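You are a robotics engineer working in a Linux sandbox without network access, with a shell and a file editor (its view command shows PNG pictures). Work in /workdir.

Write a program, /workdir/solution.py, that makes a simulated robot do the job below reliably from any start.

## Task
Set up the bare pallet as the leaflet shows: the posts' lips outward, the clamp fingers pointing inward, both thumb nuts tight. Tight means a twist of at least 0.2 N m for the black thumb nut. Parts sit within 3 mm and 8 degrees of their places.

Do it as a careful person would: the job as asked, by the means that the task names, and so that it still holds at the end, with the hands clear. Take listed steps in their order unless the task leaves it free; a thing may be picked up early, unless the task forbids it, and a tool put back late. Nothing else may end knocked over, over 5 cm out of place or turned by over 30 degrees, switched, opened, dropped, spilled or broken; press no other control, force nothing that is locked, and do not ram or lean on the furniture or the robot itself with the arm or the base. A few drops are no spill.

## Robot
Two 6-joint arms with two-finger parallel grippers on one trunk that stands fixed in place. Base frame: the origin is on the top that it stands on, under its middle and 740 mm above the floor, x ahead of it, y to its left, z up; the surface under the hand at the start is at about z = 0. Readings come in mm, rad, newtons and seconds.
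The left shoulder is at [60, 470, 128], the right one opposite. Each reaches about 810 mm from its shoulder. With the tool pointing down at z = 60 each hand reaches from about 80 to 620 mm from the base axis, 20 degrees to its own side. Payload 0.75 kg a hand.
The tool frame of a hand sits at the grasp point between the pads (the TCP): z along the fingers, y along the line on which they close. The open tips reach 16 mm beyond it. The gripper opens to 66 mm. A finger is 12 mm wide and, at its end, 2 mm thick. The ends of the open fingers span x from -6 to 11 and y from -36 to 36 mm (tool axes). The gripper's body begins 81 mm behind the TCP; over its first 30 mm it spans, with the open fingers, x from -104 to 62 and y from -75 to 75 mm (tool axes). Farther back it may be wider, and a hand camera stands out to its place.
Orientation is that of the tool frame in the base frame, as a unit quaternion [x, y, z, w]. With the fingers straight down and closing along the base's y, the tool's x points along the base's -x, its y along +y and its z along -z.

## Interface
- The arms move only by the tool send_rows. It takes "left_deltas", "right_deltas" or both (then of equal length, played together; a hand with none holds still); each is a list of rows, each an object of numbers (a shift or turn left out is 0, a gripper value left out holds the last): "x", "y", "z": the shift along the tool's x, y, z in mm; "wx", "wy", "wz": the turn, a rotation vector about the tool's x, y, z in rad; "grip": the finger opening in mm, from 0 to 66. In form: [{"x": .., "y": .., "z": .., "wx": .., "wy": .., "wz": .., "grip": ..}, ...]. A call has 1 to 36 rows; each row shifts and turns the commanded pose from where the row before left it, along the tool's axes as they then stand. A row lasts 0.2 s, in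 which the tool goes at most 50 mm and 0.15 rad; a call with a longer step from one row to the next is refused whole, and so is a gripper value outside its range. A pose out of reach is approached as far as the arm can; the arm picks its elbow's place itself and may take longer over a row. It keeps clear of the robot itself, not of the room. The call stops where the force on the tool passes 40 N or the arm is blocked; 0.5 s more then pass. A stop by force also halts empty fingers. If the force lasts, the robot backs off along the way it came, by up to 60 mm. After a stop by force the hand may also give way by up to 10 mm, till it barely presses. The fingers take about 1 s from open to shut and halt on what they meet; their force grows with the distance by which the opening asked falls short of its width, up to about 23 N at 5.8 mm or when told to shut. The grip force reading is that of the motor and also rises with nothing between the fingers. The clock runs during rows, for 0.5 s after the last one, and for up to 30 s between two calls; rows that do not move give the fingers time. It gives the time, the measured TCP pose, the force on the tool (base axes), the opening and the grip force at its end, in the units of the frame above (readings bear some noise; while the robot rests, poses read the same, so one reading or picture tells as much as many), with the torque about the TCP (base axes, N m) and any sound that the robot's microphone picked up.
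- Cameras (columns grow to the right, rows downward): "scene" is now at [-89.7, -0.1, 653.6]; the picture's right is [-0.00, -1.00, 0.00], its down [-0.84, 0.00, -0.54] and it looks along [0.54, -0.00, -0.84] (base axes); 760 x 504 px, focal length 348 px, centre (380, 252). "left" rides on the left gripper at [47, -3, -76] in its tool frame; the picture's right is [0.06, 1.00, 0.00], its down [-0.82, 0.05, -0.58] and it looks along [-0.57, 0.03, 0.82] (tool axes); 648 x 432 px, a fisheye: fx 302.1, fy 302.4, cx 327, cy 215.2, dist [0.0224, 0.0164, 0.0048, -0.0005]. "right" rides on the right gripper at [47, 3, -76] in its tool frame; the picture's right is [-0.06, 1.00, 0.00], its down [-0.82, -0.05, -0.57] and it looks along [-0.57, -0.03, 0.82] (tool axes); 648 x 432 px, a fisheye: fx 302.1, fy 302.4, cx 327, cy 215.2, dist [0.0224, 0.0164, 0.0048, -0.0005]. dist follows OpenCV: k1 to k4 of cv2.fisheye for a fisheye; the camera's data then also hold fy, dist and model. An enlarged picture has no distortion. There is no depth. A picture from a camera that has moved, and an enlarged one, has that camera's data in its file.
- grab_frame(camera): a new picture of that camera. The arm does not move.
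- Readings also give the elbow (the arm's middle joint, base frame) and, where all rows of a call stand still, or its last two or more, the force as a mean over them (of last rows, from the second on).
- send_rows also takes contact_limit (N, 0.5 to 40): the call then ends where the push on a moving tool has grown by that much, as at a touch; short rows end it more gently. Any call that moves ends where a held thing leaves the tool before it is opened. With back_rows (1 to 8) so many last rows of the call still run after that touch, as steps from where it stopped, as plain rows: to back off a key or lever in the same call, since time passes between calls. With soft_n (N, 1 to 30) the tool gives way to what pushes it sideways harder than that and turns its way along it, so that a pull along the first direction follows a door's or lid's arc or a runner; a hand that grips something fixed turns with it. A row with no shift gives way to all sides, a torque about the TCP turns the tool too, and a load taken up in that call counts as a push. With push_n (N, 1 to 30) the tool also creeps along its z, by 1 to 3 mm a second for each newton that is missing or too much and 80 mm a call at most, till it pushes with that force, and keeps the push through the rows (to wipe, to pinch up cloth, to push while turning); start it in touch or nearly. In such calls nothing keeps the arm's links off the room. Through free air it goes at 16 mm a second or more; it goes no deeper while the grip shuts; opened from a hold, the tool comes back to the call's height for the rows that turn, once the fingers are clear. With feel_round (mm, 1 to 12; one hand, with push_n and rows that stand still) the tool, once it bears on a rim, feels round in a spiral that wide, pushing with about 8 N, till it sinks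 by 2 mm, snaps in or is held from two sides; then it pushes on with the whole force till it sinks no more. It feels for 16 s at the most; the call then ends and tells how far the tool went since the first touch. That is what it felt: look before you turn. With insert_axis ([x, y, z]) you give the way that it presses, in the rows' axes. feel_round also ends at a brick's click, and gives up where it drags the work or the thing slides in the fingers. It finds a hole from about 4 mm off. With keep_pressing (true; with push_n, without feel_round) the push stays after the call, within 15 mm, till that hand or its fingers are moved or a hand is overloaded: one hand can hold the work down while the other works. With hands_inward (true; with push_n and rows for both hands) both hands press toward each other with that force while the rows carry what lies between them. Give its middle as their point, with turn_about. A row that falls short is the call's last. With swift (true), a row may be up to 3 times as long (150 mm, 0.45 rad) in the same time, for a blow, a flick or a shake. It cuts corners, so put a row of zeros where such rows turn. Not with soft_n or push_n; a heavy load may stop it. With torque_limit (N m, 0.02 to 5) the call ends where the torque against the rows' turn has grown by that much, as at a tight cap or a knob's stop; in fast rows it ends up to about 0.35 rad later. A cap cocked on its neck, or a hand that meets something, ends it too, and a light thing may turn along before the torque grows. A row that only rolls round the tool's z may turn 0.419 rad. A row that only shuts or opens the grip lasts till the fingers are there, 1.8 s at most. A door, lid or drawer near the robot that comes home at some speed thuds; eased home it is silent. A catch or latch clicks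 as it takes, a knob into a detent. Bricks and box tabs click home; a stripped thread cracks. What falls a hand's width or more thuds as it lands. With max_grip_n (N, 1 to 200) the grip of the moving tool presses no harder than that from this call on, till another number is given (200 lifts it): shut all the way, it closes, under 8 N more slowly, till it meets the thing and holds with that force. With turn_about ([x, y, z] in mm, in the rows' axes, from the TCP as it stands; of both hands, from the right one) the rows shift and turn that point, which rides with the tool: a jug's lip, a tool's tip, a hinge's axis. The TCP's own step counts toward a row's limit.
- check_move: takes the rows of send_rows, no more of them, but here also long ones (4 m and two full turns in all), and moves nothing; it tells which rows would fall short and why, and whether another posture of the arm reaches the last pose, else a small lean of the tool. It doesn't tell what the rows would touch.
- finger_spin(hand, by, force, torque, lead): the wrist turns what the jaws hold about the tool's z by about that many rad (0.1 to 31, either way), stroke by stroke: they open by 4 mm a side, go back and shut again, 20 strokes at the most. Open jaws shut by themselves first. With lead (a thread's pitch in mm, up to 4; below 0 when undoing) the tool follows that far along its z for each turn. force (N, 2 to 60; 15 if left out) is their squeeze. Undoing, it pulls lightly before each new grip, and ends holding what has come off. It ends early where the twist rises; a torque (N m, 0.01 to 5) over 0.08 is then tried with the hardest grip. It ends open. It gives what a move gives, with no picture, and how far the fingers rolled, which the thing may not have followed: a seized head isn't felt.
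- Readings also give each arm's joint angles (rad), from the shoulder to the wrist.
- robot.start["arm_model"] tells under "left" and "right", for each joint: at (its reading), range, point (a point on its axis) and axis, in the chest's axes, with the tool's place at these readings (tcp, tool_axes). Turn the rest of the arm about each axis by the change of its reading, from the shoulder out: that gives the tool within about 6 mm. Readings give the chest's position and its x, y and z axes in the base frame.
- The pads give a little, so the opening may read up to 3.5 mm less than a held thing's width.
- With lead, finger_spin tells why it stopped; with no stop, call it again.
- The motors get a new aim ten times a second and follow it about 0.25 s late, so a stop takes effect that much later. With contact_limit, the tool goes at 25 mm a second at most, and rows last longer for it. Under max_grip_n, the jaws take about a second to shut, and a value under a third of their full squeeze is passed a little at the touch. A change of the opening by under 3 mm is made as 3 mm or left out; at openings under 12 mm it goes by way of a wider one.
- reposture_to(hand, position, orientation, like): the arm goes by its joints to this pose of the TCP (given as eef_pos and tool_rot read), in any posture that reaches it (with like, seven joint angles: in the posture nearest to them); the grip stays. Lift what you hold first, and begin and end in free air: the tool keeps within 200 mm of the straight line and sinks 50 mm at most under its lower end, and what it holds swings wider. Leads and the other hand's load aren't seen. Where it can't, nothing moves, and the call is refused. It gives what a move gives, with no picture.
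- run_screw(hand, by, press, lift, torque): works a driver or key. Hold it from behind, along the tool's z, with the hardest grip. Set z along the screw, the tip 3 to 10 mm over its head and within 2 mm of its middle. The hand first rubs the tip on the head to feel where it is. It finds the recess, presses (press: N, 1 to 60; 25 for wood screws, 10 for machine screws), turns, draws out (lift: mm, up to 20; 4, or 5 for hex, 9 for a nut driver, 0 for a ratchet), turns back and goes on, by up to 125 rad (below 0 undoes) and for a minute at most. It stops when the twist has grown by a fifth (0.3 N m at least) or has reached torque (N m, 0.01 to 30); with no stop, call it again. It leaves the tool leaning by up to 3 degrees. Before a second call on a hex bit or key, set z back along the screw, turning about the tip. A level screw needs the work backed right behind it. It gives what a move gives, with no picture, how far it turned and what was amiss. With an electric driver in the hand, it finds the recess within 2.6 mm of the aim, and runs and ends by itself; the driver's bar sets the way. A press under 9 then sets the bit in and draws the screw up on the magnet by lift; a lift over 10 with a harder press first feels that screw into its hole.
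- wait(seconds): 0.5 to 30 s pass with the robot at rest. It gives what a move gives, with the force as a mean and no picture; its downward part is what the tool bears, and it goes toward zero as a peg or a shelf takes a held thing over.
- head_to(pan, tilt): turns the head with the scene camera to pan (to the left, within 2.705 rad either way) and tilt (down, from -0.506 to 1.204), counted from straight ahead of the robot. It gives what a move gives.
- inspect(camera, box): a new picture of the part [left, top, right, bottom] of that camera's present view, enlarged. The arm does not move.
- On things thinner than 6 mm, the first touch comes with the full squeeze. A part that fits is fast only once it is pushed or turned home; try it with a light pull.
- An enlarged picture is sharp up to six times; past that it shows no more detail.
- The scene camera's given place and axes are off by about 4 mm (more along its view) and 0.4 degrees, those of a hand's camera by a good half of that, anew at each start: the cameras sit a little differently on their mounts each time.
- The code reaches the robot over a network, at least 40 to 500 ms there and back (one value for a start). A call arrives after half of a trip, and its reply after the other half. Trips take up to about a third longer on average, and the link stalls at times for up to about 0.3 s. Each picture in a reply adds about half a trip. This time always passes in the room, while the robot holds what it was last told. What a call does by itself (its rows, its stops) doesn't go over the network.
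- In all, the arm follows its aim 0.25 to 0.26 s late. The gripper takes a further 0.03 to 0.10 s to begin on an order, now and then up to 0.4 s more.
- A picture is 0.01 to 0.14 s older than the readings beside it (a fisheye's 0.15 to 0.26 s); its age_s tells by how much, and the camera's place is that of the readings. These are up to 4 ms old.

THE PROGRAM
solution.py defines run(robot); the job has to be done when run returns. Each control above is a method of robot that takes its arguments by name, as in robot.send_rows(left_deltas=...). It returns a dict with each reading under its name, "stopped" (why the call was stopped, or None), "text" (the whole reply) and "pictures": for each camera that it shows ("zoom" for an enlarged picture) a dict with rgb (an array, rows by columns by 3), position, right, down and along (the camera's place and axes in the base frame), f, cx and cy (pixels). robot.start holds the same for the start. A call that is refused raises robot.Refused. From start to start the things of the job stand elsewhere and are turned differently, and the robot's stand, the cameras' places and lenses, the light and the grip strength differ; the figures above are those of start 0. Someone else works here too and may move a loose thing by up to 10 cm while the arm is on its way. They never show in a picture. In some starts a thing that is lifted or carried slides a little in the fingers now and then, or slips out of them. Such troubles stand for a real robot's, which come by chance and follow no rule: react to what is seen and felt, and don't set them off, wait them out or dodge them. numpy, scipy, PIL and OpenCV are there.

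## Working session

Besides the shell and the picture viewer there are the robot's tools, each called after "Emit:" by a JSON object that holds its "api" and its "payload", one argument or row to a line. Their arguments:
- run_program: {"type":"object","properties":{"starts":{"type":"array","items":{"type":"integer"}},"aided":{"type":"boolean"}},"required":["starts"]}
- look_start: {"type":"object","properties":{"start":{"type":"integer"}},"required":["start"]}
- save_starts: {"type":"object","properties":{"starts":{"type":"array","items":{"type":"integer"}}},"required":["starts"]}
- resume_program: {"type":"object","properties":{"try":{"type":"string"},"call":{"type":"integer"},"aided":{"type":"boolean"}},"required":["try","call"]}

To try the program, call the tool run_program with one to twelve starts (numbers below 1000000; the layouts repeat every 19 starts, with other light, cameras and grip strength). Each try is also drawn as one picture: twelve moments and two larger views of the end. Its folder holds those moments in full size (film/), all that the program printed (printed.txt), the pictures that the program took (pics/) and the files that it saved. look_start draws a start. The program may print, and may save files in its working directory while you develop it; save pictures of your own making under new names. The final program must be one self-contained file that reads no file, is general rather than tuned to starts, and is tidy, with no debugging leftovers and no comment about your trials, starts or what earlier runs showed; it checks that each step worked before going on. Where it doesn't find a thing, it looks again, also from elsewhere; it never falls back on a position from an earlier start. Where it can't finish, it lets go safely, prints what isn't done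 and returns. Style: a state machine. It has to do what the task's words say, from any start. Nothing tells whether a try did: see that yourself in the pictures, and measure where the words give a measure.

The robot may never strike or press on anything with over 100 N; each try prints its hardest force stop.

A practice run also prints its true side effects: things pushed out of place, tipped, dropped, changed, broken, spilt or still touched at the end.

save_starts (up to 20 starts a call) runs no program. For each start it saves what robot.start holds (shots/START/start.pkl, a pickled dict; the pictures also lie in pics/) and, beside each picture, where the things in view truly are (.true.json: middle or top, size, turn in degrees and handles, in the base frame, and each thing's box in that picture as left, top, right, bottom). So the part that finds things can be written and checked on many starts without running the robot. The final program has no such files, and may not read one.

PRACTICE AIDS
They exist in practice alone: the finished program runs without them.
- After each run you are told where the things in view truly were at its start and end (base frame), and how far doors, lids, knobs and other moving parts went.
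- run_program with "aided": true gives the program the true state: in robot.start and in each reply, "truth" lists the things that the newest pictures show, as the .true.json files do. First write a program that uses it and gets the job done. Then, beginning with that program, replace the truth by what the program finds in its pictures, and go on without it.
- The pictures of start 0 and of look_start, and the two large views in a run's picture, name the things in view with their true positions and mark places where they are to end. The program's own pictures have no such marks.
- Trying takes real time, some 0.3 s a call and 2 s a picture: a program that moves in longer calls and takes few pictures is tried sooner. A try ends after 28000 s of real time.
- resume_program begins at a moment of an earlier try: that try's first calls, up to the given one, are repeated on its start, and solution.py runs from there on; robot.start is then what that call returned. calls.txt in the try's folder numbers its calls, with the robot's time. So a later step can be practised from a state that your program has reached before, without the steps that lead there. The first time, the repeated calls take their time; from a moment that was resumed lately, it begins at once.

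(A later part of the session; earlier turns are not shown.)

View /workdir/runs/004_start0/film.png

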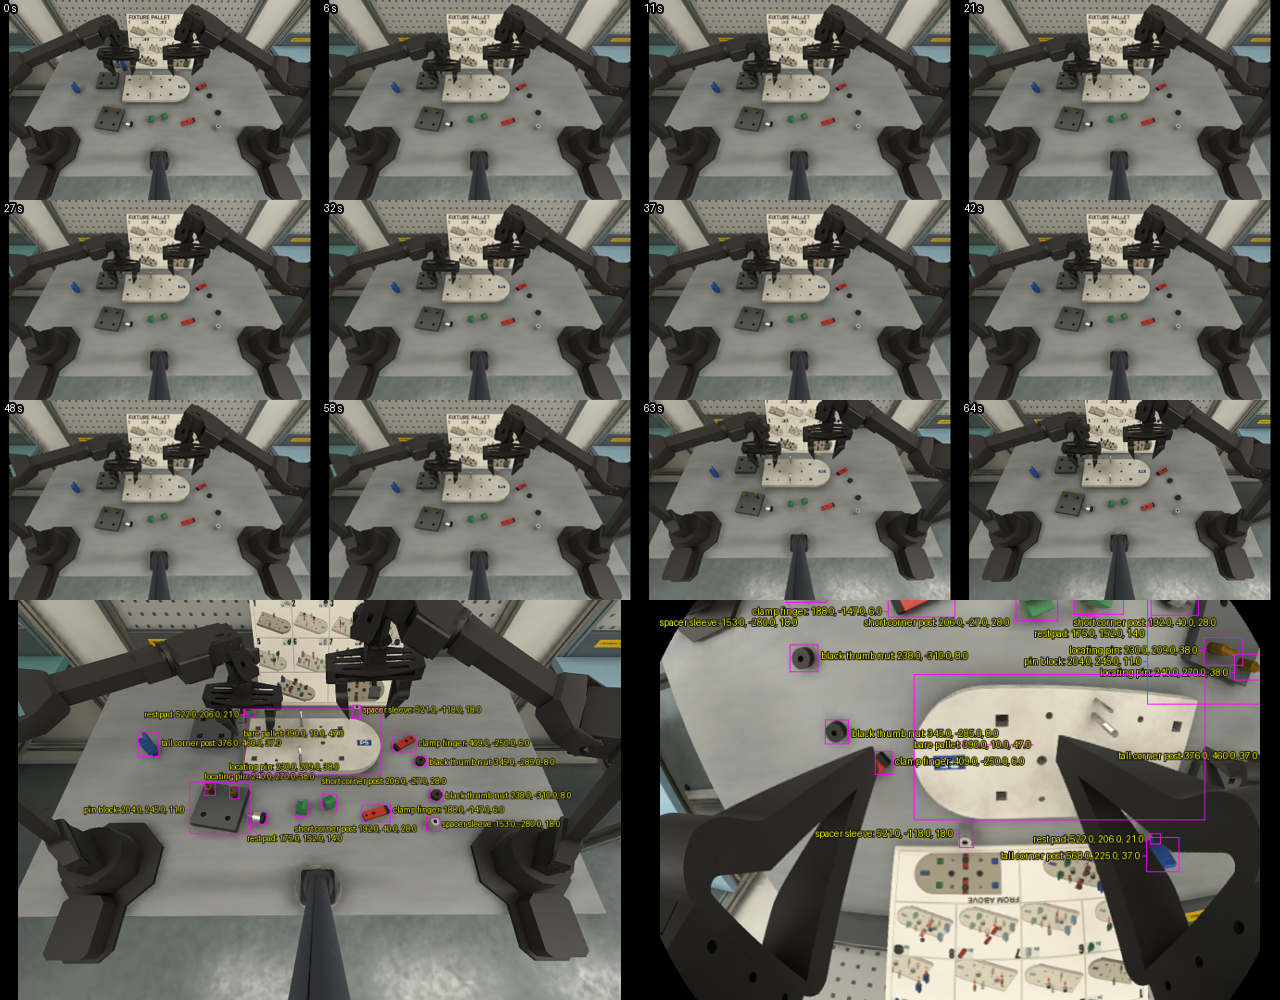

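```bash
mkdir -p /workdir/dev && cd /workdir/dev; df -h /workdir | tail -1; cat > x_base.py <<'EOF'
import math, os, glob, json, pickle, time
import numpy as np, cv2
from scipy.spatial.transform import Rotation
np.set_printoptions(precision=2, suppress=True, linewidth=160)
def rv(v): return Rotation.from_rotvec(np.asarray(v,float)).as_matrix()
def vr(R): return Rotation.from_matrix(R).as_rotvec()
def Rz(a): c,s=math.cos(a),math.sin(a); return np.array([[c,-s,0],[s,c,0],[0,0,1.]])
def Ry(a): c,s=math.cos(a),math.sin(a); return np.array([[c,0,s],[0,1.,0],[-s,0,c]])
def Rx(a): c,s=math.cos(a),math.sin(a); return np.array([[1.,0,0],[0,c,-s],[0,s,c]])
def pose(R=None,p=(0,0,0)):
    T=np.eye(4); T[:3,3]=p
    if R is not None: T[:3,:3]=R
    return T
inv=np.linalg.inv
def down(p,yaw=0,tilt=0): return pose(Rz(math.radians(yaw))@Ry(math.pi+math.radians(tilt)),p)
L1,A1,L2,L3=305.94,math.atan2(60,300),300.,199.7
SH={'left':np.array([60,470,128.]),'right':np.array([60,-470,128.])}; SG={'left':-1,'right':1}
def fk(h,q):
    s=SG[h]; R=Rz(s*q[0]); p=SH[h]+R@Ry(q[1]+A1)[:,2]*L1; R=R@Ry(q[1]+q[2]); p=p+R[:,2]*L2
    R=R@Rz(s*q[3])@Ry(q[4])@Rz(s*q[5]); return pose(R,p+R[:,2]*L3)
def ik(h,T):
    s=SG[h]; w=T[:3,3]-L3*T[:3,2]-SH[h]; d=np.linalg.norm(w)
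    if d>L1+L2-0.5: return None
    hd=math.atan2(w[1],w[0]); b=math.acos((d*d-L1*L1-L2*L2)/(2*L1*L2))
    a=math.atan2(math.hypot(w[0],w[1]),w[2])-math.atan2(L2*math.sin(b),L1+L2*math.cos(b))
    q1,q2=a-A1,b+A1; M=(Rz(hd)@Ry(q1+q2)).T@T[:3,:3]
    return np.array([s*hd,q1,q2,s*math.atan2(M[1,2],M[0,2]),math.acos(M[2,2]),s*math.atan2(M[2,1],-M[2,0])])
class X:
    def __init__(s,robot):
        s.r=robot; s.last=dict(robot.start); s.cmd={h:s.meas(h) for h in SH}; s.log=[]; s.t0=time.time()
    def meas(s,h): return pose(Rotation.from_quat(s.last[h+'_tool_rot']).as_matrix(),s.last[h+'_eef_pos'])
    def q(s,h): return np.delete(s.last[h+'_joint angles'],2)
    def call(s,name,**k):
        r=getattr(s.r,name)(**k); s.last.update(r)
        if r['stopped']: print('STOPPED',r['stopped'])
        return r
    def rows(s,h,Ts):
        out=[]; c=s.cmd[h]
        for T in Ts:
            D=inv(c)@T; w=vr(D[:3,:3]); out.append(dict(zip(('x','y','z','wx','wy','wz'),map(float,[*D[:3,3],*w])))); c=T
        s.cmd[h]=c
        return out
    def play(s,h,Ts,grip=None,**k):
        rows=s.rows(h,Ts)
        if grip is not None: rows[0]['grip']=grip
        for i in range(0,len(rows),36): r=s.call('send_rows',**{h+'_deltas':rows[i:i+36]},**k)
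        return r
    def line(s,A,B,step=40,ang=0.13):
        w=vr(A[:3,:3].T@B[:3,:3]); n=max(1,int(max(np.linalg.norm(B[:3,3]-A[:3,3])/step,np.linalg.norm(w)/ang))+1)
        return [pose(A[:3,:3]@rv(w*k/n),A[:3,3]+(B[:3,3]-A[:3,3])*k/n) for k in range(1,n+1)]
    def jline(s,h,A,B):
        a,b=ik(h,A),ik(h,B); n=1
        while True:
            Ts=[fk(h,a+(b-a)*k/n) for k in range(n+1)]
            if all(np.linalg.norm(U[:3,3]-V[:3,3])<45 and np.linalg.norm(vr(U[:3,:3].T@V[:3,:3]))<0.14 for U,V in zip(Ts,Ts[1:])): return Ts[1:]
            n+=1
    def go(s,h,T,step=40,**k): return s.play(h,s.line(s.cmd[h],T,step)+[T],**k)
    def goj(s,h,T,**k): return s.play(h,s.jline(h,s.cmd[h],T)+[T],**k)
    def shot(s,cam,tag,box=None):
        r=s.r.grab_frame(camera=cam) if box is None else s.r.inspect(camera=cam,box=[int(b) for b in box])
        p=list(r['pictures'].values())[0]
        s.note(tag,cam=cam,pic=p,box=box,truth=r.get('truth')); return p
    def note(s,tag,**k):
        s.log.append(dict(tag=tag,cmd={h:s.cmd[h].copy() for h in SH},last={a:b for a,b in s.last.items() if a not in('pictures','arm_model','truth')},**k))
    def save(s): pickle.dump(s.log,open('log.pkl','wb')); print('real',time.time()-s.t0,'sim',s.last['time_s'])
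EOF
cat > e1.py <<'EOF'
def run(robot):
    x=X(robot)
    print(x.q('left'),ik('left',x.meas('left')),ik('right',x.meas('right')),x.q('right'))
    x.goj('right',down((300,-420,250),0)); x.goj('left',down((300,420,250),0))
    x.call('head_to',pan=0,tilt=1.0)
    x.shot('scene','scene')
    x.shot('scene','pallet',(280,160,470,286))
    for box in((285,170,385,236),(365,170,465,236),(285,205,385,271),(365,205,465,271)): x.shot('scene','pallet',box)
    for h,sy in(('left',1),('right',-1)):
        for p,yaw,tilt in [((330,60*sy+20,200),0,0),((330,60*sy+20,140),0,0),((400,70*sy,150),0,0),((300,0,150),0,0),((330,100*sy,150),-40*sy,0),((360,100*sy,150),-90*sy,0),((360,60*sy,150),40*sy,0),((360,0,150),90*sy,0),((360,40*sy,150),0,-20),((360,40*sy,160),0,20),((360,40*sy,160),-135*sy,0),((380,40*sy,160),-170*sy,0),((330,60*sy+20,200),0,0)]:
            T=down(p,yaw,tilt)
            if ik(h,T) is None: print('no ik',h,p,yaw,tilt); continue
            x.goj(h,T); x.shot(h,'cal')
            print(h,p,yaw,tilt,'dq',(ik(h,T)-ik(h,x.meas(h)))*1000, x.last[h+'_contact_force'])
        T=down((250,150*sy,200),0); x.goj(h,T)
        for g in (66,40,26,14,0):
            x.play(h,[T,T,T,T],grip=g); x.shot(h,'grip%d'%g); print(g,x.last[h+'_opening'],x.last[h+'_finger_force'])
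        x.play(h,[T,T,T,T],grip=66)
        if h=='left':
            x.goj(h,pose(np.array([[1,0,0],[0,0,-1],[0,1,0.]]),(200,0,250))); x.shot('scene','side'); x.shot('scene','side',(150,100,450,300))
            x.goj(h,pose(np.array([[0,-1,0],[0,0,-1],[1,0,0.]]),(200,0,250))); x.shot('scene','top'); x.shot('scene','top',(150,100,450,300))
        x.goj(h,down((300,420*sy,250),0))
    x.save()
EOF
cat x_base.py e1.py > ../solution.py
```

```text
/dev/vda        252G  1.5G   80G   2% /
```

Emit:
{"api": "run_program", "payload": {
  "starts": [0]
}}

```text
start 0: the program ran to its end; ended at 125 s after 89 calls; force stops 0; side effects: none; picture: runs/005_start0/film.png
truly, at the start (base frame, mm): tall corner post middle [376.0, 460.0, 37.0], turned 118.0 degrees; tall corner post middle [568.0, 225.0, 37.0], turned 7.0 degrees; short corner post middle [192.0, 40.0, 28.0], turned 78.0 degrees; short corner post middle [206.0, -27.0, 28.0], turned 26.0 degrees; rest pad middle [175.0, 152.0, 14.0], turned -9.0 degrees; locating pin middle [240.0, 270.0, 38.0], turned -100.0 degrees; rest pad middle [522.0, 206.0, 21.0], turned 103.0 degrees; locating pin middle [230.0, 209.0, 38.0], turned -100.0 degrees; spacer sleeve middle [521.0, -118.0, 18.0], turned 180.0 degrees; clamp finger middle [188.0, -147.0, 6.0], turned 19.0 degrees; spacer sleeve middle [153.0, -280.0, 18.0], turned -5.0 degrees; clamp finger middle [409.0, -250.0, 6.0], turned -148.0 degrees; black thumb nut middle [238.0, -310.0, 8.0], turned 60.0 degrees; black thumb nut middle [345.0, -285.0, 8.0], turned 21.0 degrees; bare pallet middle [390.0, 10.0, 47.0], turned -90.0 degrees; pin block middle [204.0, 245.0, 11.0], turned -100.0 degrees
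truly, at the end (base frame, mm): tall corner post middle [376.0, 460.0, 37.0], turned 118.0 degrees; tall corner post middle [568.0, 225.0, 37.0], turned 7.0 degrees; short corner post middle [192.0, 40.0, 28.0], turned 78.0 degrees; short corner post middle [206.0, -27.0, 28.0], turned 26.0 degrees; rest pad middle [175.0, 152.0, 14.0], turned -9.0 degrees; locating pin middle [240.0, 270.0, 38.0], turned -100.0 degrees; rest pad middle [522.0, 206.0, 21.0], turned 103.0 degrees; locating pin middle [230.0, 209.0, 38.0], turned -100.0 degrees; spacer sleeve middle [521.0, -118.0, 18.0], turned 180.0 degrees; clamp finger middle [188.0, -147.0, 6.0], turned 19.0 degrees; spacer sleeve middle [153.0, -280.0, 18.0], turned -5.0 degrees; clamp finger middle [409.0, -250.0, 6.0], turned -148.0 degrees; black thumb nut middle [238.0, -310.0, 8.0], turned 60.0 degrees; black thumb nut middle [345.0, -285.0, 8.0], turned 21.0 degrees; post block middle [455.0, 305.0, 11.0], turned -90.0 degrees; pin block middle [204.0, 245.0, 11.0], turned -100.0 degrees
[0.89 0.2  1.34 0.   1.62 0.89] [ 0.89  0.2   1.34 -0.    1.62  0.89] [ 1.06  0.32  1.   -0.    1.83  1.05] [1.06 0.33 1.   0.   1.84 1.05]
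left (330, 80, 200) 0 0 dq [ -6.09   8.42 -15.33  -0.     6.9   -2.09] [-3.5, 4.1, -2.5]
left (330, 80, 140) 0 0 dq [-1.99  8.91  8.3   0.4  -7.21 -2.04] [0.6, -0.2, 1.7]
left (400, 70, 150) 0 0 dq [ 1.61 -0.13  6.24 -1.29 -4.58 -6.46] [-4.1, 5.2, -1.4]
left (300, 0, 150) 0 0 dq [ -2.21  -2.63  14.33   1.79 -10.79   1.92] [-2.0, 5.3, -1.4]
left (330, 100, 150) -40 0 dq [ -0.03 -18.74   3.06  -0.61   4.03  -2.07] [3.7, -2.5, 0.3]
left (360, 100, 150) -90 0 dq [-3.75  3.94 -3.6   1.78 -2.54 -5.32] [-2.8, 1.9, -1.3]
left (360, 60, 150) 40 0 dq [ 1.43  5.72 -5.    1.92 -0.15  1.66] [-2.0, 3.2, -1.2]
left (360, 0, 150) 90 0 dq [ 1.34 -2.09  8.45  4.47 -5.26  5.24] [-0.2, 1.0, 0.4]
left (360, 40, 150) 0 -20 dq [ -0.67 -21.66   3.98   2.74  -3.19  -7.49] [3.1, -4.0, -0.3]
no ik left (360, 40, 160) 0 20
left (360, 40, 160) -135 0 dq [-0.9   1.99 -0.81  3.92 -0.32 -3.68] [-2.8, 3.5, -0.6]
left (380, 40, 160) -170 0 dq [-1.44 -0.07  5.17 -1.05 -3.4  -7.29] [-4.8, 4.6, -2.6]
left (330, 80, 200) 0 0 dq [  1.9  -25.65  14.8    3.07  -4.06   2.1 ] [2.6, -4.5, 0.3]
66 66.0 0.1
40 40.0 0.1
26 26.0 0.0
14 14.0 0.1
0 0.0 17.6
right (330, -40, 200) 0 0 dq [-5.46  5.86  0.09 -4.95 -1.91 -0.32] [-3.3, -5.0, -1.7]
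right (330, -40, 140) 0 0 dq [ -3.28 -17.37  11.79  -3.17  -8.2    0.85] [2.2, 5.0, 1.2]
right (400, -70, 150) 0 0 dq [ -0.89  11.21 -18.61  -5.4   10.69  -5.11] [-3.5, -4.3, -1.6]
right (300, 0, 150) 0 0 dq [-7.96  6.22 -8.95 -1.81  6.3  -0.06] [-2.3, -4.3, -1.7]
right (330, -100, 150) 40 0 dq [  0.89 -16.05  -0.47  -3.4    4.32  -0.77] [2.8, 3.6, 0.5]
right (360, -100, 150) 90 0 dq [-2.46  4.72 -4.85 -4.21 -1.43 -4.91] [-2.5, -4.0, -1.4]
right (360, -60, 150) -40 0 dq [ 0.3   5.34 -6.04 -1.36 -1.78  2.44] [-2.2, -3.7, -1.0]
right (360, 0, 150) -90 0 dq [ 1.57  7.91 -8.26 -1.57  2.72  2.61] [-4.1, -5.9, -1.2]
right (360, -40, 150) 0 -20 dq [  1.44 -21.84   9.61  -8.86  -9.34  -7.47] [1.6, 5.2, 0.4]
no ik right (360, -40, 160) 0 20
right (360, -40, 160) 135 0 dq [ -0.69   8.32 -10.56  -0.42   4.19  -7.52] [-3.6, -4.7, -1.7]
right (380, -40, 160) 170 0 dq [ -1.12  10.23 -15.05  -4.49   4.45  -9.39] [-3.2, -5.3, -2.0]
right (330, -40, 200) 0 0 dq [  1.65 -17.14  -1.7   -3.36  -2.16   1.11] [-1.0, -1.2, -1.9]
66 66.0 0.1
40 40.0 0.1
26 26.0 0.0
14 14.0 0.0
0 0.0 17.8
real 82.94923090934753 sim 125.0
```

```bash
cd /workdir; cat runs/005*/printed.txt | cut -c1-200
```

```text
[0.89 0.2  1.34 0.   1.62 0.89] [ 0.89  0.2   1.34 -0.    1.62  0.89] [ 1.06  0.32  1.   -0.    1.83  1.05] [1.06 0.33 1.   0.   1.84 1.05]
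left (330, 80, 200) 0 0 dq [ -6.09   8.42 -15.33  -0.     6.9   -2.09] [-3.5, 4.1, -2.5]
left (330, 80, 140) 0 0 dq [-1.99  8.91  8.3   0.4  -7.21 -2.04] [0.6, -0.2, 1.7]
left (400, 70, 150) 0 0 dq [ 1.61 -0.13  6.24 -1.29 -4.58 -6.46] [-4.1, 5.2, -1.4]
left (300, 0, 150) 0 0 dq [ -2.21  -2.63  14.33   1.79 -10.79   1.92] [-2.0, 5.3, -1.4]
left (330, 100, 150) -40 0 dq [ -0.03 -18.74   3.06  -0.61   4.03  -2.07] [3.7, -2.5, 0.3]
left (360, 100, 150) -90 0 dq [-3.75  3.94 -3.6   1.78 -2.54 -5.32] [-2.8, 1.9, -1.3]
left (360, 60, 150) 40 0 dq [ 1.43  5.72 -5.    1.92 -0.15  1.66] [-2.0, 3.2, -1.2]
left (360, 0, 150) 90 0 dq [ 1.34 -2.09  8.45  4.47 -5.26  5.24] [-0.2, 1.0, 0.4]
left (360, 40, 150) 0 -20 dq [ -0.67 -21.66   3.98   2.74  -3.19  -7.49] [3.1, -4.0, -0.3]
no ik left (360, 40, 160) 0 20
left (360, 40, 160) -135 0 dq [-0.9   1.99 -0.81  3.92 -0.32 -3.68] [-2.8, 3.5, -0.6]
left (380, 40, 160) -170 0 dq [-1.44 -0.07  5.17 -1.05 -3.4  -7.29] [-4.8, 4.6, -2.6]
left (330, 80, 200) 0 0 dq [  1.9  -25.65  14.8    3.07  -4.06   2.1 ] [2.6, -4.5, 0.3]
66 66.0 0.1
40 40.0 0.1
26 26.0 0.0
14 14.0 0.1
0 0.0 17.6
right (330, -40, 200) 0 0 dq [-5.46  5.86  0.09 -4.95 -1.91 -0.32] [-3.3, -5.0, -1.7]
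right (330, -40, 140) 0 0 dq [ -3.28 -17.37  11.79  -3.17  -8.2    0.85] [2.2, 5.0, 1.2]
right (400, -70, 150) 0 0 dq [ -0.89  11.21 -18.61  -5.4   10.69  -5.11] [-3.5, -4.3, -1.6]
right (300, 0, 150) 0 0 dq [-7.96  6.22 -8.95 -1.81  6.3  -0.06] [-2.3, -4.3, -1.7]
right (330, -100, 150) 40 0 dq [  0.89 -16.05  -0.47  -3.4    4.32  -0.77] [2.8, 3.6, 0.5]
right (360, -100, 150) 90 0 dq [-2.46  4.72 -4.85 -4.21 -1.43 -4.91] [-2.5, -4.0, -1.4]
right (360, -60, 150) -40 0 dq [ 0.3   5.34 -6.04 -1.36 -1.78  2.44] [-2.2, -3.7, -1.0]
right (360, 0, 150) -90 0 dq [ 1.57  7.91 -8.26 -1.57  2.72  2.61] [-4.1, -5.9, -1.2]
right (360, -40, 150) 0 -20 dq [  1.44 -21.84   9.61  -8.86  -9.34  -7.47] [1.6, 5.2, 0.4]
no ik right (360, -40, 160) 0 20
right (360, -40, 160) 135 0 dq [ -0.69   8.32 -10.56  -0.42   4.19  -7.52] [-3.6, -4.7, -1.7]
right (380, -40, 160) 170 0 dq [ -1.12  10.23 -15.05  -4.49   4.45  -9.39] [-3.2, -5.3, -2.0]
right (330, -40, 200) 0 0 dq [  1.65 -17.14  -1.7   -3.36  -2.16   1.11] [-1.0, -1.2, -1.9]
66 66.0 0.1
40 40.0 0.1
26 26.0 0.0
14 14.0 0.0
0 0.0 17.8
real 82.94923090934753 sim 125.0
```

```bash
cd /workdir; cat > dev/u.py <<'EOF'
import pickle,glob,cv2,numpy as np
def load(n): return pickle.load(open(glob.glob(f'/workdir/runs/{n:03d}_*/log.pkl')[0],'rb'))
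def mont(ims,cols,name,scale=1.0,bgr=False):
    ims=[i if bgr else i[...,::-1] for i in ims]
    if scale!=1: ims=[cv2.resize(i,None,fx=scale,fy=scale,interpolation=cv2.INTER_AREA if scale<1 else cv2.INTER_CUBIC) for i in ims]
    H=max(i.shape[0] for i in ims); W=max(i.shape[1] for i in ims)
    rows=-(-len(ims)//cols); out=np.zeros((rows*H,cols*W,3),np.uint8)
    for k,i in enumerate(ims): out[k//cols*H:k//cols*H+i.shape[0],k%cols*W:k%cols*W+i.shape[1]]=i
    cv2.imwrite(f'/workdir/v/{name}.png',out)
EOF
cd dev; python3 -c "
from u import *
L=load(5)
print([(i,l['tag']) for i,l in enumerate(L)])
mont([l['pic']['rgb'] for l in L if l['tag'] in('side','top')][1::2]+[l['pic']['rgb'] for l in L if l['tag'] in('grip26','grip0')][:2],2,'a')
mont([l['pic']['rgb'] for l in L if l['tag']=='cal'][:6],2,'b')
"
```

```text
[(0, 'scene'), (1, 'pallet'), (2, 'pallet'), (3, 'pallet'), (4, 'pallet'), (5, 'pallet'), (6, 'cal'), (7, 'cal'), (8, 'cal'), (9, 'cal'), (10, 'cal'), (11, 'cal'), (12, 'cal'), (13, 'cal'), (14, 'cal'), (15, 'cal'), (16, 'cal'), (17, 'cal'), (18, 'grip66'), (19, 'grip40'), (20, 'grip26'), (21, 'grip14'), (22, 'grip0'), (23, 'side'), (24, 'side'), (25, 'top'), (26, 'top'), (27, 'cal'), (28, 'cal'), (29, 'cal'), (30, 'cal'), (31, 'cal'), (32, 'cal'), (33, 'cal'), (34, 'cal'), (35, 'cal'), (36, 'cal'), (37, 'cal'), (38, 'cal'), (39, 'grip66'), (40, 'grip40'), (41, 'grip26'), (42, 'grip14'), (43, 'grip0')]
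```

View /workdir/v/a.png

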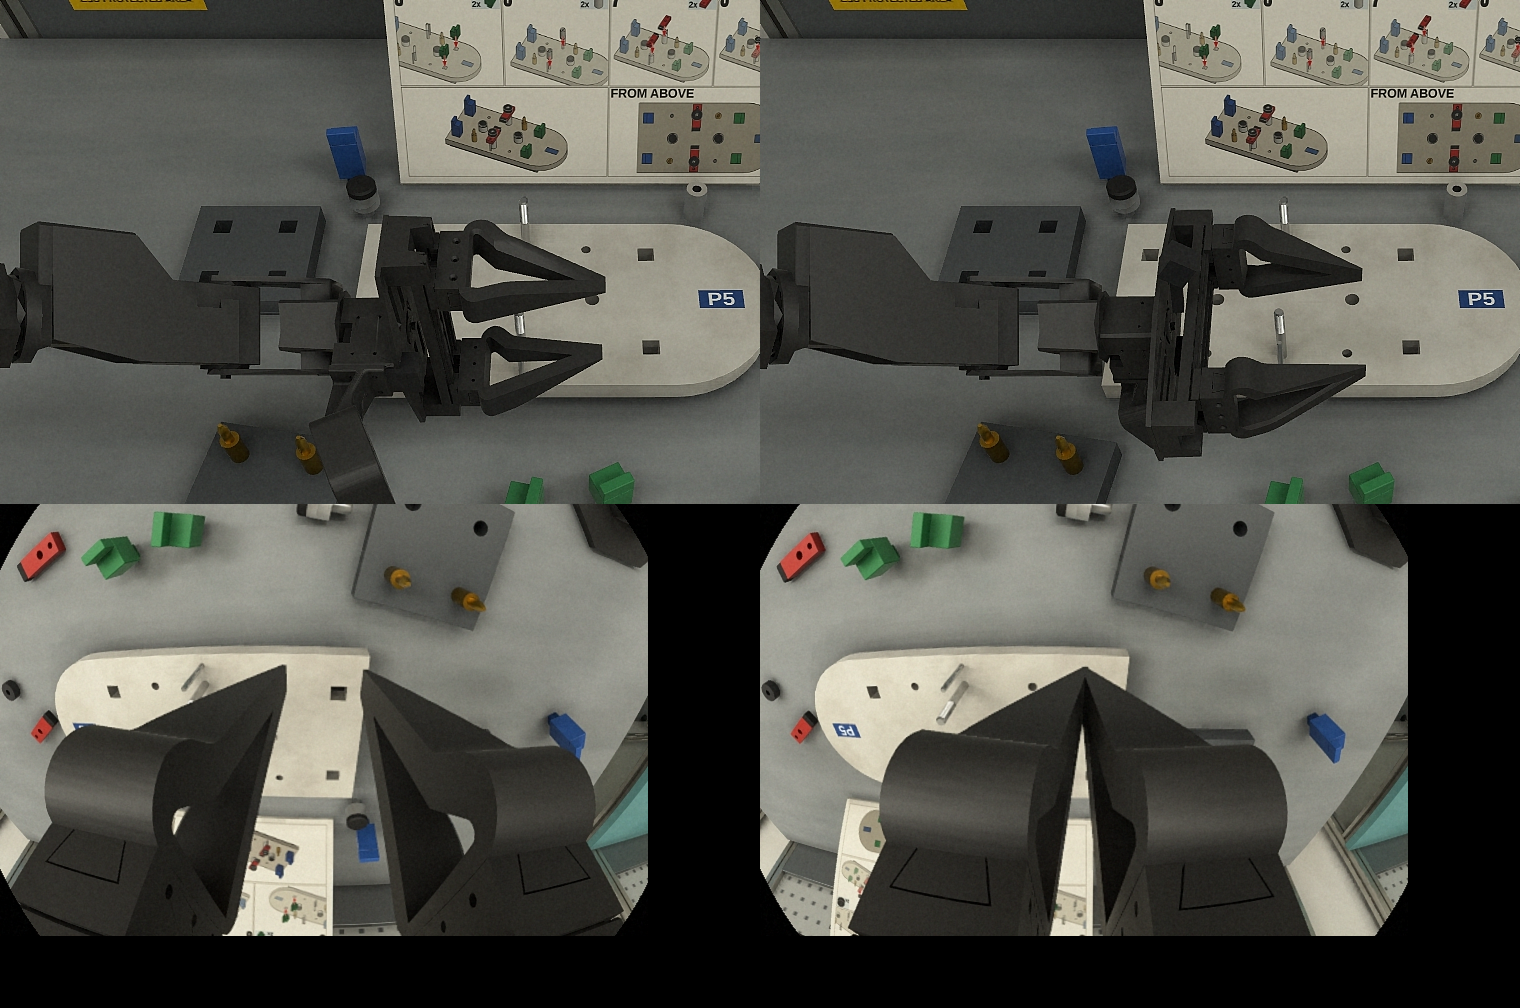

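View /workdir/v/b.png

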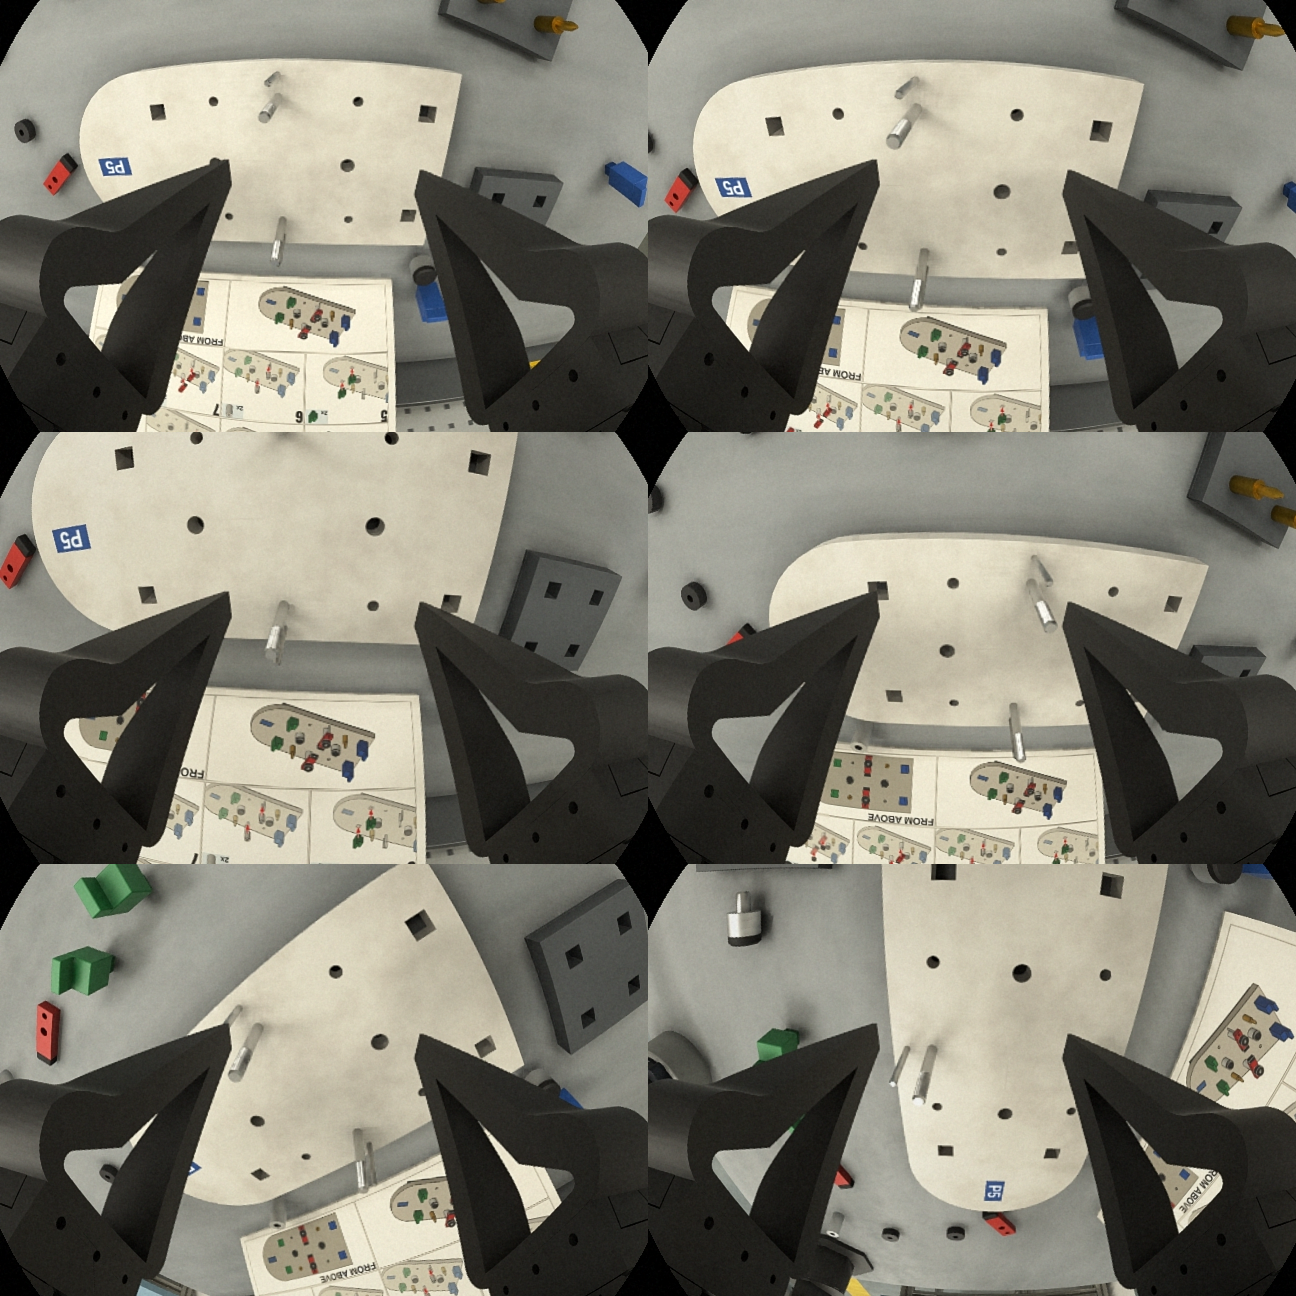

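```bash
cd /workdir/dev; cat > xv.py <<'EOF'
from x_base import *
class Cam:
    def __init__(s,p):
        s.rgb=p['rgb']; R=np.array([p['right'],p['down'],p['along']]).T; u,_,vt=np.linalg.svd(R); s.T=pose(u@vt,p['position'])
        s.f=np.array([p['f'],p.get('fy',p['f'])]); s.c=np.array([p['cx'],p['cy']])-0.5; s.k=p.get('dist')
    def proj(s,P):
        if s.k is None: return P[:,:2]/np.maximum(P[:,2:],1e-3)*s.f+s.c
        r=np.hypot(P[:,0],P[:,1])+1e-9; t=np.arctan2(r,P[:,2]); t2=t*t; k=s.k
        return P[:,:2]*(t*(1+t2*(k[0]+t2*(k[1]+t2*(k[2]+t2*k[3]))))/r)[:,None]*s.f+s.c
    def rays(s,uv):
        m=(np.atleast_2d(uv)-s.c)/s.f
        if s.k is None: d=np.c_[m,np.ones(len(m))]; return d/np.linalg.norm(d,axis=1)[:,None]
        r=np.hypot(*m.T)+1e-9; t=r.copy(); k=s.k
        for _ in range(12): t2=t*t; t=r/(1+t2*(k[0]+t2*(k[1]+t2*(k[2]+t2*k[3]))))
        return np.c_[m*(np.sin(t)/r)[:,None],np.cos(t)]
def ap(T,P): return np.asarray(P)@T[:3,:3].T+T[:3,3]
def plane(cam,uv,z,T=None):
    T=cam.T if T is None else T
    d=cam.rays(uv)@T[:3,:3].T; return T[:3,3]+d*((z-T[2,3])/d[:,2])[:,None]
EOF
python3 -c "
from xv import *; from u import *
L=load(5); c=Cam(L[1]['pic']); g=c.rgb.mean(2)
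m=(g>140).astype(np.uint8)
n,lab,st,ce=cv2.connectedComponentsWithStats(m); k=1+np.argmax(st[1:,4]); m=(lab==k).astype(np.uint8)
cs,hi=cv2.findContours(m,cv2.RETR_CCOMP,cv2.CHAIN_APPROX_NONE)
for z in (22,28):
  print('z',z)
  for q in cs:
    if len(q)<15: continue
    P=plane(c,q[:,0].astype(float),z); lo,hi=P.min(0),P.max(0)
    if hi[0]-lo[0]>100: print('OUT',lo,hi,hi-lo)
    elif z==22: print('u,v',np.array([10-(lo[1]+hi[1])/2,(lo[0]+hi[0])/2-390]),(hi-lo)[:2])
mont([L[i]['pic']['rgb'] for i in (2,3,4,5)],2,'a')
"
```

```text
z 22
OUT [ 312.39 -173.46   22.  ] [496.49 205.11  22.  ] [184.1  378.57   0.  ]
u,v [-107.26  -44.89] [ 9.34 10.  ]
u,v [ 15.62 -44.71] [10.01  9.36]
u,v [-168.75  -38.75] [16.16 16.66]
u,v [ 71.66 -38.39] [16.18 16.38]
u,v [-45.55 -33.19] [77.25 33.42]
u,v [-102.37   14.53] [13.76 13.91]
u,v [20.21 15.09] [13.77 13.78]
u,v [137.9   15.35] [21.8  42.01]
u,v [172.05  54.3 ] [6.87 3.87]
u,v [160.1   67.44] [16.32 14.89]
u,v [-169.43   67.87] [16.33 16.55]
u,v [71.19 68.34] [16.35 16.62]
u,v [14.99 74.24] [ 9.41 10.14]
u,v [-108.03   74.4 ] [9.41 9.71]
u,v [93.73 98.4 ] [5.66 6.52]
z 28
OUT [ 308.57 -171.81   28.  ] [490.92 203.16  28.  ] [182.35 374.97   0.  ]
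```

View /workdir/v/a.png

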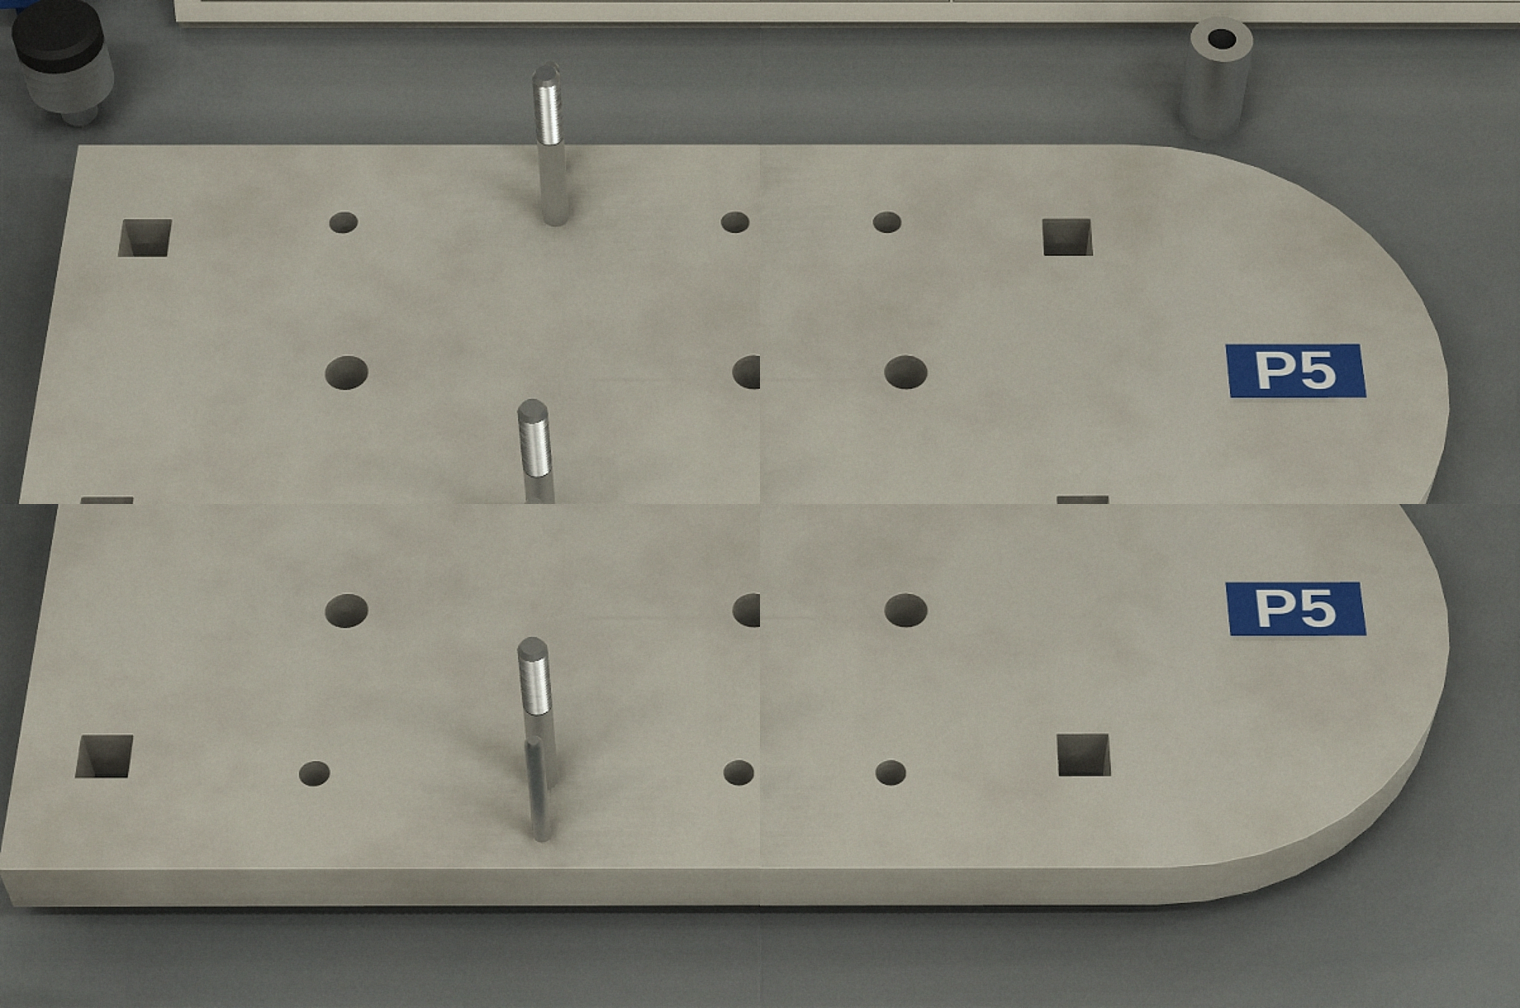

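```bash
cd /workdir/dev; cat > a1.py <<'EOF'
from xv import *; from u import *
from scipy.optimize import least_squares
def seg(a,b,step):
    a,b=np.array(a,float),np.array(b,float); n=max(1,int(np.linalg.norm(b-a)/step)); t=(np.arange(n)+.5)/n
    return a+t[:,None]*(b-a), np.tile((b-a)/np.linalg.norm(b-a),(n,1))
def circ(c,r,n,a0=0,a1=2*np.pi):
    a=a0+(np.arange(n)+.5)/n*(a1-a0); return np.c_[c[0]+r*np.cos(a),c[1]+r*np.sin(a),np.full(n,c[2])],np.c_[-np.sin(a),np.cos(a),0*a]
P0=dict(u0=-145,u1=225,w=90,ut=-120,us=115,vs=52,sq=7.8,ua=-55,ub=65,rp=6.6,up=60,vp=58,rq=4.6,l0=160,l1=200,lw=10)
def model(p):
    E=[]  # dark side lies to the right of the tangent seen from above (outline ccw)
    w=p['w']; uc=p['u1']-w
    for a,b,n in(((p['u0'],-w),(uc,-w),40),((uc,w),(p['u0'],w),40),((p['u0'],w),(p['u0'],-w),26)):
        a,b=np.r_[a,0],np.r_[b,0]; E.append(seg(a,b,np.linalg.norm(b-a)/(n+.1)))
    E.append(circ((uc,0,0),w-0.15,30,-np.pi/2,np.pi/2))
    def rect(u,v,a,b,n):
        C=[(u-a,v-b),(u-a,v+b),(u+a,v+b),(u+a,v-b)]
        for i in range(4):
            A,B=np.r_[C[i],0],np.r_[C[(i+1)%4],0]; A,B=A+(B-A)*.15,B-(B-A)*.15; E.append(seg(A,B,np.linalg.norm(B-A)/(n+.1)))
    for u in(p['ut'],p['us']):
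        for s in(-1,1): rect(u,s*p['vs'],p['sq'],p['sq'],5)
    rect((p['l0']+p['l1'])/2,0,(p['l1']-p['l0'])/2,p['lw'],5)
    for u in(p['ua'],p['ub']): X,t=circ((u,0,0),p['rp'],16); E.append((X,-t))
    for u in(-1,1):
        for s in(-1,1): X,t=circ((u*p['up'],s*p['vp'],0),p['rq'],14); E.append((X,-t))
    return np.vstack([e[0] for e in E]),np.vstack([e[1] for e in E])
def search(cam,img,T,X,t,R):
    a=cam.proj(ap(T,X)); b=cam.proj(ap(T,X+0.5*t)); d=b-a; d/=np.linalg.norm(d,axis=1)[:,None]; n=np.c_[-d[:,1],d[:,0]]
    s=np.arange(-R-1,R+1.01,.5); G=a[:,None]+s[None,:,None]*n[:,None]
    v=cv2.remap(img,G[...,0].astype('f4'),G[...,1].astype('f4'),cv2.INTER_CUBIC,borderMode=cv2.BORDER_CONSTANT,borderValue=float('nan'))
    g=np.nan_to_num(v[:,:-2]-v[:,2:]); s=s[1:-1]
    lo=np.nan_to_num(v[:,2:]); hi=np.nan_to_num(v[:,:-2]); br=np.nanpercentile(img,90)
    sc=g*np.exp(-.5*(s/R)**2); pk=np.zeros_like(g,bool); pk[:,1:-1]=(g[:,1:-1]>=g[:,:-2])&(g[:,1:-1]>g[:,2:]); sc=sc*pk
    k=sc.argmax(1).clip(1,len(s)-2); i=np.arange(len(k)); y0,y1,y2=g[i,k-1],g[i,k],g[i,k+1]
    off=s[k]+.5*.5*(y0-y2)/np.minimum(y0-2*y1+y2,-1e-6)
    ok=(sc[i,k]>6)&(np.abs(off)<R+1)&(ap(T,X)[:,2]>0)
    return a+off[:,None]*n,n,ok
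def bump(T,x): return pose(rv(x[:3]),x[3:])@T
def fit(cam,T,X,t):
    img=cv2.GaussianBlur(cam.rgb.astype('f4').mean(2),(0,0),.8)
    gx,gy=[cv2.Sobel(cv2.GaussianBlur(img,(0,0),2),cv2.CV_32F,*k)/8 for k in((1,0),(0,1))]
    best=(-1,)
    for rx in np.arange(-7,7.1,.5):
      for ry in np.arange(-7,7.1,.5):
       for rz in (-4,-2,0,2,4):
        U=bump(T,np.r_[np.radians([rx,ry,rz]),0,0,0]); a=cam.proj(ap(U,X)); d=cam.proj(ap(U,X+t))-a; d/=np.linalg.norm(d,axis=1)[:,None]
        i=a.round().astype(int); m=(i>=0).all(1)&(i[:,0]<img.shape[1])&(i[:,1]<img.shape[0]); i=i[m]; d=d[m]
        sc=np.clip(gx[i[:,1],i[:,0]]*d[:,1]-gy[i[:,1],i[:,0]]*d[:,0],0,5).sum()
        if sc>best[0]: best=(sc,U)
    T=best[1]
    for R in(10,8,6,4,3,2,2,1.5):
        m,n,ok=search(cam,img,T,X,t,R)
        f=lambda x:((cam.proj(ap(bump(T,x),X[ok]))-m[ok])*n[ok]).sum(1)
        r=least_squares(f,np.zeros(6),loss='cauchy',f_scale=R/5); T=bump(T,r.x)
    return T,m,n,ok,r.fun
if __name__=='__main__':
    L=load(5); X,t=model(P0); W=pose(Rz(-np.pi/2),(390,50,32)); out=[]; ims=[]
    for l in L:
        if l['tag'] not in('cal','pallet','grip66','grip26'): continue
        cam=Cam(l['pic']); T,m,n,ok,res=fit(cam,inv(cam.T)@W,X,t); out.append((l,cam,T,m,n,ok))
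        Tc=W@inv(T)
        if l['cam']!='scene':
            M=pose(Rotation.from_quat(l['last'][l['cam']+'_tool_rot']).as_matrix(),l['last'][l['cam']+'_eef_pos']); Tt=Tc@inv(cam.T)@M; D=inv(M)@Tt
            print(l['cam'],ok.sum(),'%.2f'%np.median(abs(res)),'q',np.delete(l['last'][l['cam']+'_joint angles'],2),'base dp',Tt[:3,3]-M[:3,3],'dw',np.degrees(vr(Tt[:3,:3]@M[:3,:3].T)),'tool dw',np.degrees(vr(D[:3,:3])))
        else: print('scene',ok.sum(),np.median(abs(res)),Tc[:3,3]-cam.T[:3,3],np.degrees(vr(Tc[:3,:3]@cam.T[:3,:3].T)))
    pickle.dump(out,open('a1.pkl','wb'))
EOF
python3 a1.py
```

```text
scene 323 0.34441128539612037 [-1.94  1.55 -2.49] [-0.33  0.17 -0.33]
scene 124 0.2069604090979188 [-0.56  0.98 -2.79] [-0.31  0.23 -0.27]
scene 101 0.15267285861778107 [-5.03  6.81 -6.48] [-0.64 -0.16 -0.57]
scene 117 0.20542576570376575 [-4.17  3.01 -4.88] [-0.43 -0.07 -0.35]
scene 94 0.22585100401337058 [ 1.29  6.55 -0.72] [-0.63  0.46 -0.54]
left 262 0.38 q [0.97 0.41 1.1  0.   1.63 0.97] base dp [-1.37  3.83 -0.64] dw [ 0.28  1.19 -1.49] tool dw [-0.28  1.2   1.49]
left 242 0.30 q [0.97 0.41 1.27 0.   1.45 0.97] base dp [-2.56  2.57 -0.34] dw [ 0.6   1.01 -1.15] tool dw [-0.59  1.02  1.14]
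left 231 0.37 q [0.86 0.63 0.88 0.   1.63 0.87] base dp [-2.79  3.39 -0.26] dw [ 0.28  1.   -1.32] tool dw [-0.29  1.    1.32]
left 229 0.25 q [ 1.1   0.65  0.85 -0.    1.64  1.1 ] base dp [-3.2   3.   -0.16] dw [ 0.63  0.89 -1.29] tool dw [-0.62  0.89  1.29]
left 232 0.30 q [0.94 0.37 1.34 0.   1.44 0.24] base dp [-0.48  5.34  0.1 ] dw [ 0.64  1.21 -0.83] tool dw [0.28 1.34 0.84]
left 271 0.27 q [ 0.89  0.42  1.24 -0.    1.48 -0.68] base dp [ 1.77  6.12 -0.67] dw [ 0.72  0.55 -1.1 ] tool dw [0.55 0.72 1.1 ]
left 217 0.29 q [0.94 0.55 1.03 0.   1.56 1.63] base dp [-2.68  0.48 -0.28] dw [ 0.22  0.79 -1.22] tool dw [-0.67  0.47  1.22]
left 236 0.27 q [ 1.    0.86  0.46 -0.    1.81  2.57] base dp [ 1.45 -1.62  0.04] dw [ 0.21  0.79 -1.35] tool dw [-0.78 -0.2   1.35]
left 258 0.32 q [ 1.08  0.5   1.19 -0.32  1.32  1.14] base dp [-2.89  3.96 -2.99] dw [ 1.01  0.7  -0.93] tool dw [-0.64  0.67  1.23]
left 201 0.22 q [ 0.96  0.63  0.86 -0.    1.65 -1.39] base dp [ 4.63  4.58 -0.45] dw [ 0.77  0.18 -1.27] tool dw [0.66 0.41 1.27]
left 222 0.21 q [ 0.93  0.7   0.73  0.    1.71 -2.03] base dp [ 6.72  2.45 -0.32] dw [ 0.48  0.58 -1.17] tool dw [ 0.58 -0.48  1.17]
left 269 0.35 q [ 0.96  0.44  1.07 -0.    1.64  0.96] base dp [-1.75  3.83 -0.46] dw [ 0.3   1.14 -1.36] tool dw [-0.31  1.12  1.37]
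left 228 0.22 q [ 1.03  0.06  1.6  -0.    1.49  1.03] base dp [-2.83  2.61  0.4 ] dw [ 0.63  1.13 -1.08] tool dw [-0.64  1.12  1.09]
left 195 0.27 q [ 1.03  0.06  1.6  -0.    1.49  1.03] base dp [-2.67  2.21  1.1 ] dw [ 0.74  1.24 -1.13] tool dw [-0.74  1.23  1.14]
right 254 0.33 q [1.02 0.57 0.82 0.01 1.75 1.01] base dp [ 5.42 -7.29 -2.05] dw [-2.13  0.42 -0.27] tool dw [2.12 0.43 0.28]
right 224 0.44 q [1.01 0.57 1.05 0.01 1.54 1.01] base dp [ 5.73 -6.45 -1.07] dw [-2.3   0.62 -0.03] tool dw [2.29 0.63 0.05]
right 196 0.39 q [0.87 0.62 0.91 0.01 1.61 0.87] base dp [ 4.26 -5.8  -1.5 ] dw [-2.37  0.71 -0.28] tool dw [2.37 0.7  0.29]
right 237 0.22 q [1.11 0.64 0.87 0.   1.63 1.1 ] base dp [ 5.09 -7.18 -1.78] dw [-2.17  0.15 -0.  ] tool dw [2.16 0.16 0.  ]
right 236 0.34 q [0.94 0.37 1.34 0.01 1.44 0.24] base dp [ 5.51 -5.43 -1.69] dw [-2.17  0.49  0.1 ] tool dw [ 1.36  1.77 -0.08]
right 287 0.31 q [ 0.89  0.42  1.24  0.    1.48 -0.68] base dp [ 4.24 -3.89 -1.71] dw [-2.23  0.83  0.04] tool dw [-0.83  2.23 -0.03]
right 167 0.31 q [0.94 0.55 1.03 0.   1.56 1.63] base dp [ 2.39 -7.23 -1.72] dw [-2.2   0.12  0.15] tool dw [ 1.76 -1.32 -0.15]
right 143 0.17 q [1.   0.85 0.48 0.   1.8  2.57] base dp [ 1.11 -6.24 -2.23] dw [-2.52  0.32 -0.26] tool dw [ 0.33 -2.52  0.26]
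right 204 0.33 q [ 1.07  0.5   1.19 -0.31  1.32  1.14] base dp [ 6.35 -5.42 -0.83] dw [-2.27  0.05 -0.85] tool dw [2.42 0.03 0.07]
right 198 0.27 q [ 0.96  0.62  0.87 -0.    1.65 -1.39] base dp [ 2.41 -2.81 -1.43] dw [-2.32  0.35 -0.14] tool dw [-1.88  1.41  0.14]
right 222 0.29 q [ 0.93  0.69  0.75  0.    1.7  -2.03] base dp [ 2.55 -2.66 -1.21] dw [-2.42  0.83 -0.17] tool dw [-2.53 -0.38  0.18]
right 254 0.30 q [1.01 0.59 0.83 0.01 1.75 1.01] base dp [ 5.87 -7.   -1.93] dw [-2.11  0.46 -0.2 ] tool dw [2.11 0.47 0.23]
right 176 0.19 q [1.03 0.06 1.61 0.   1.49 1.03] base dp [ 6.19 -6.1  -0.83] dw [-2.31  0.39  0.04] tool dw [ 2.31  0.38 -0.02]
right 144 0.16 q [1.03 0.05 1.61 0.   1.48 1.03] base dp [ 6.32 -7.15 -2.42] dw [-2.1   0.16  0.13] tool dw [ 2.1   0.15 -0.11]
```

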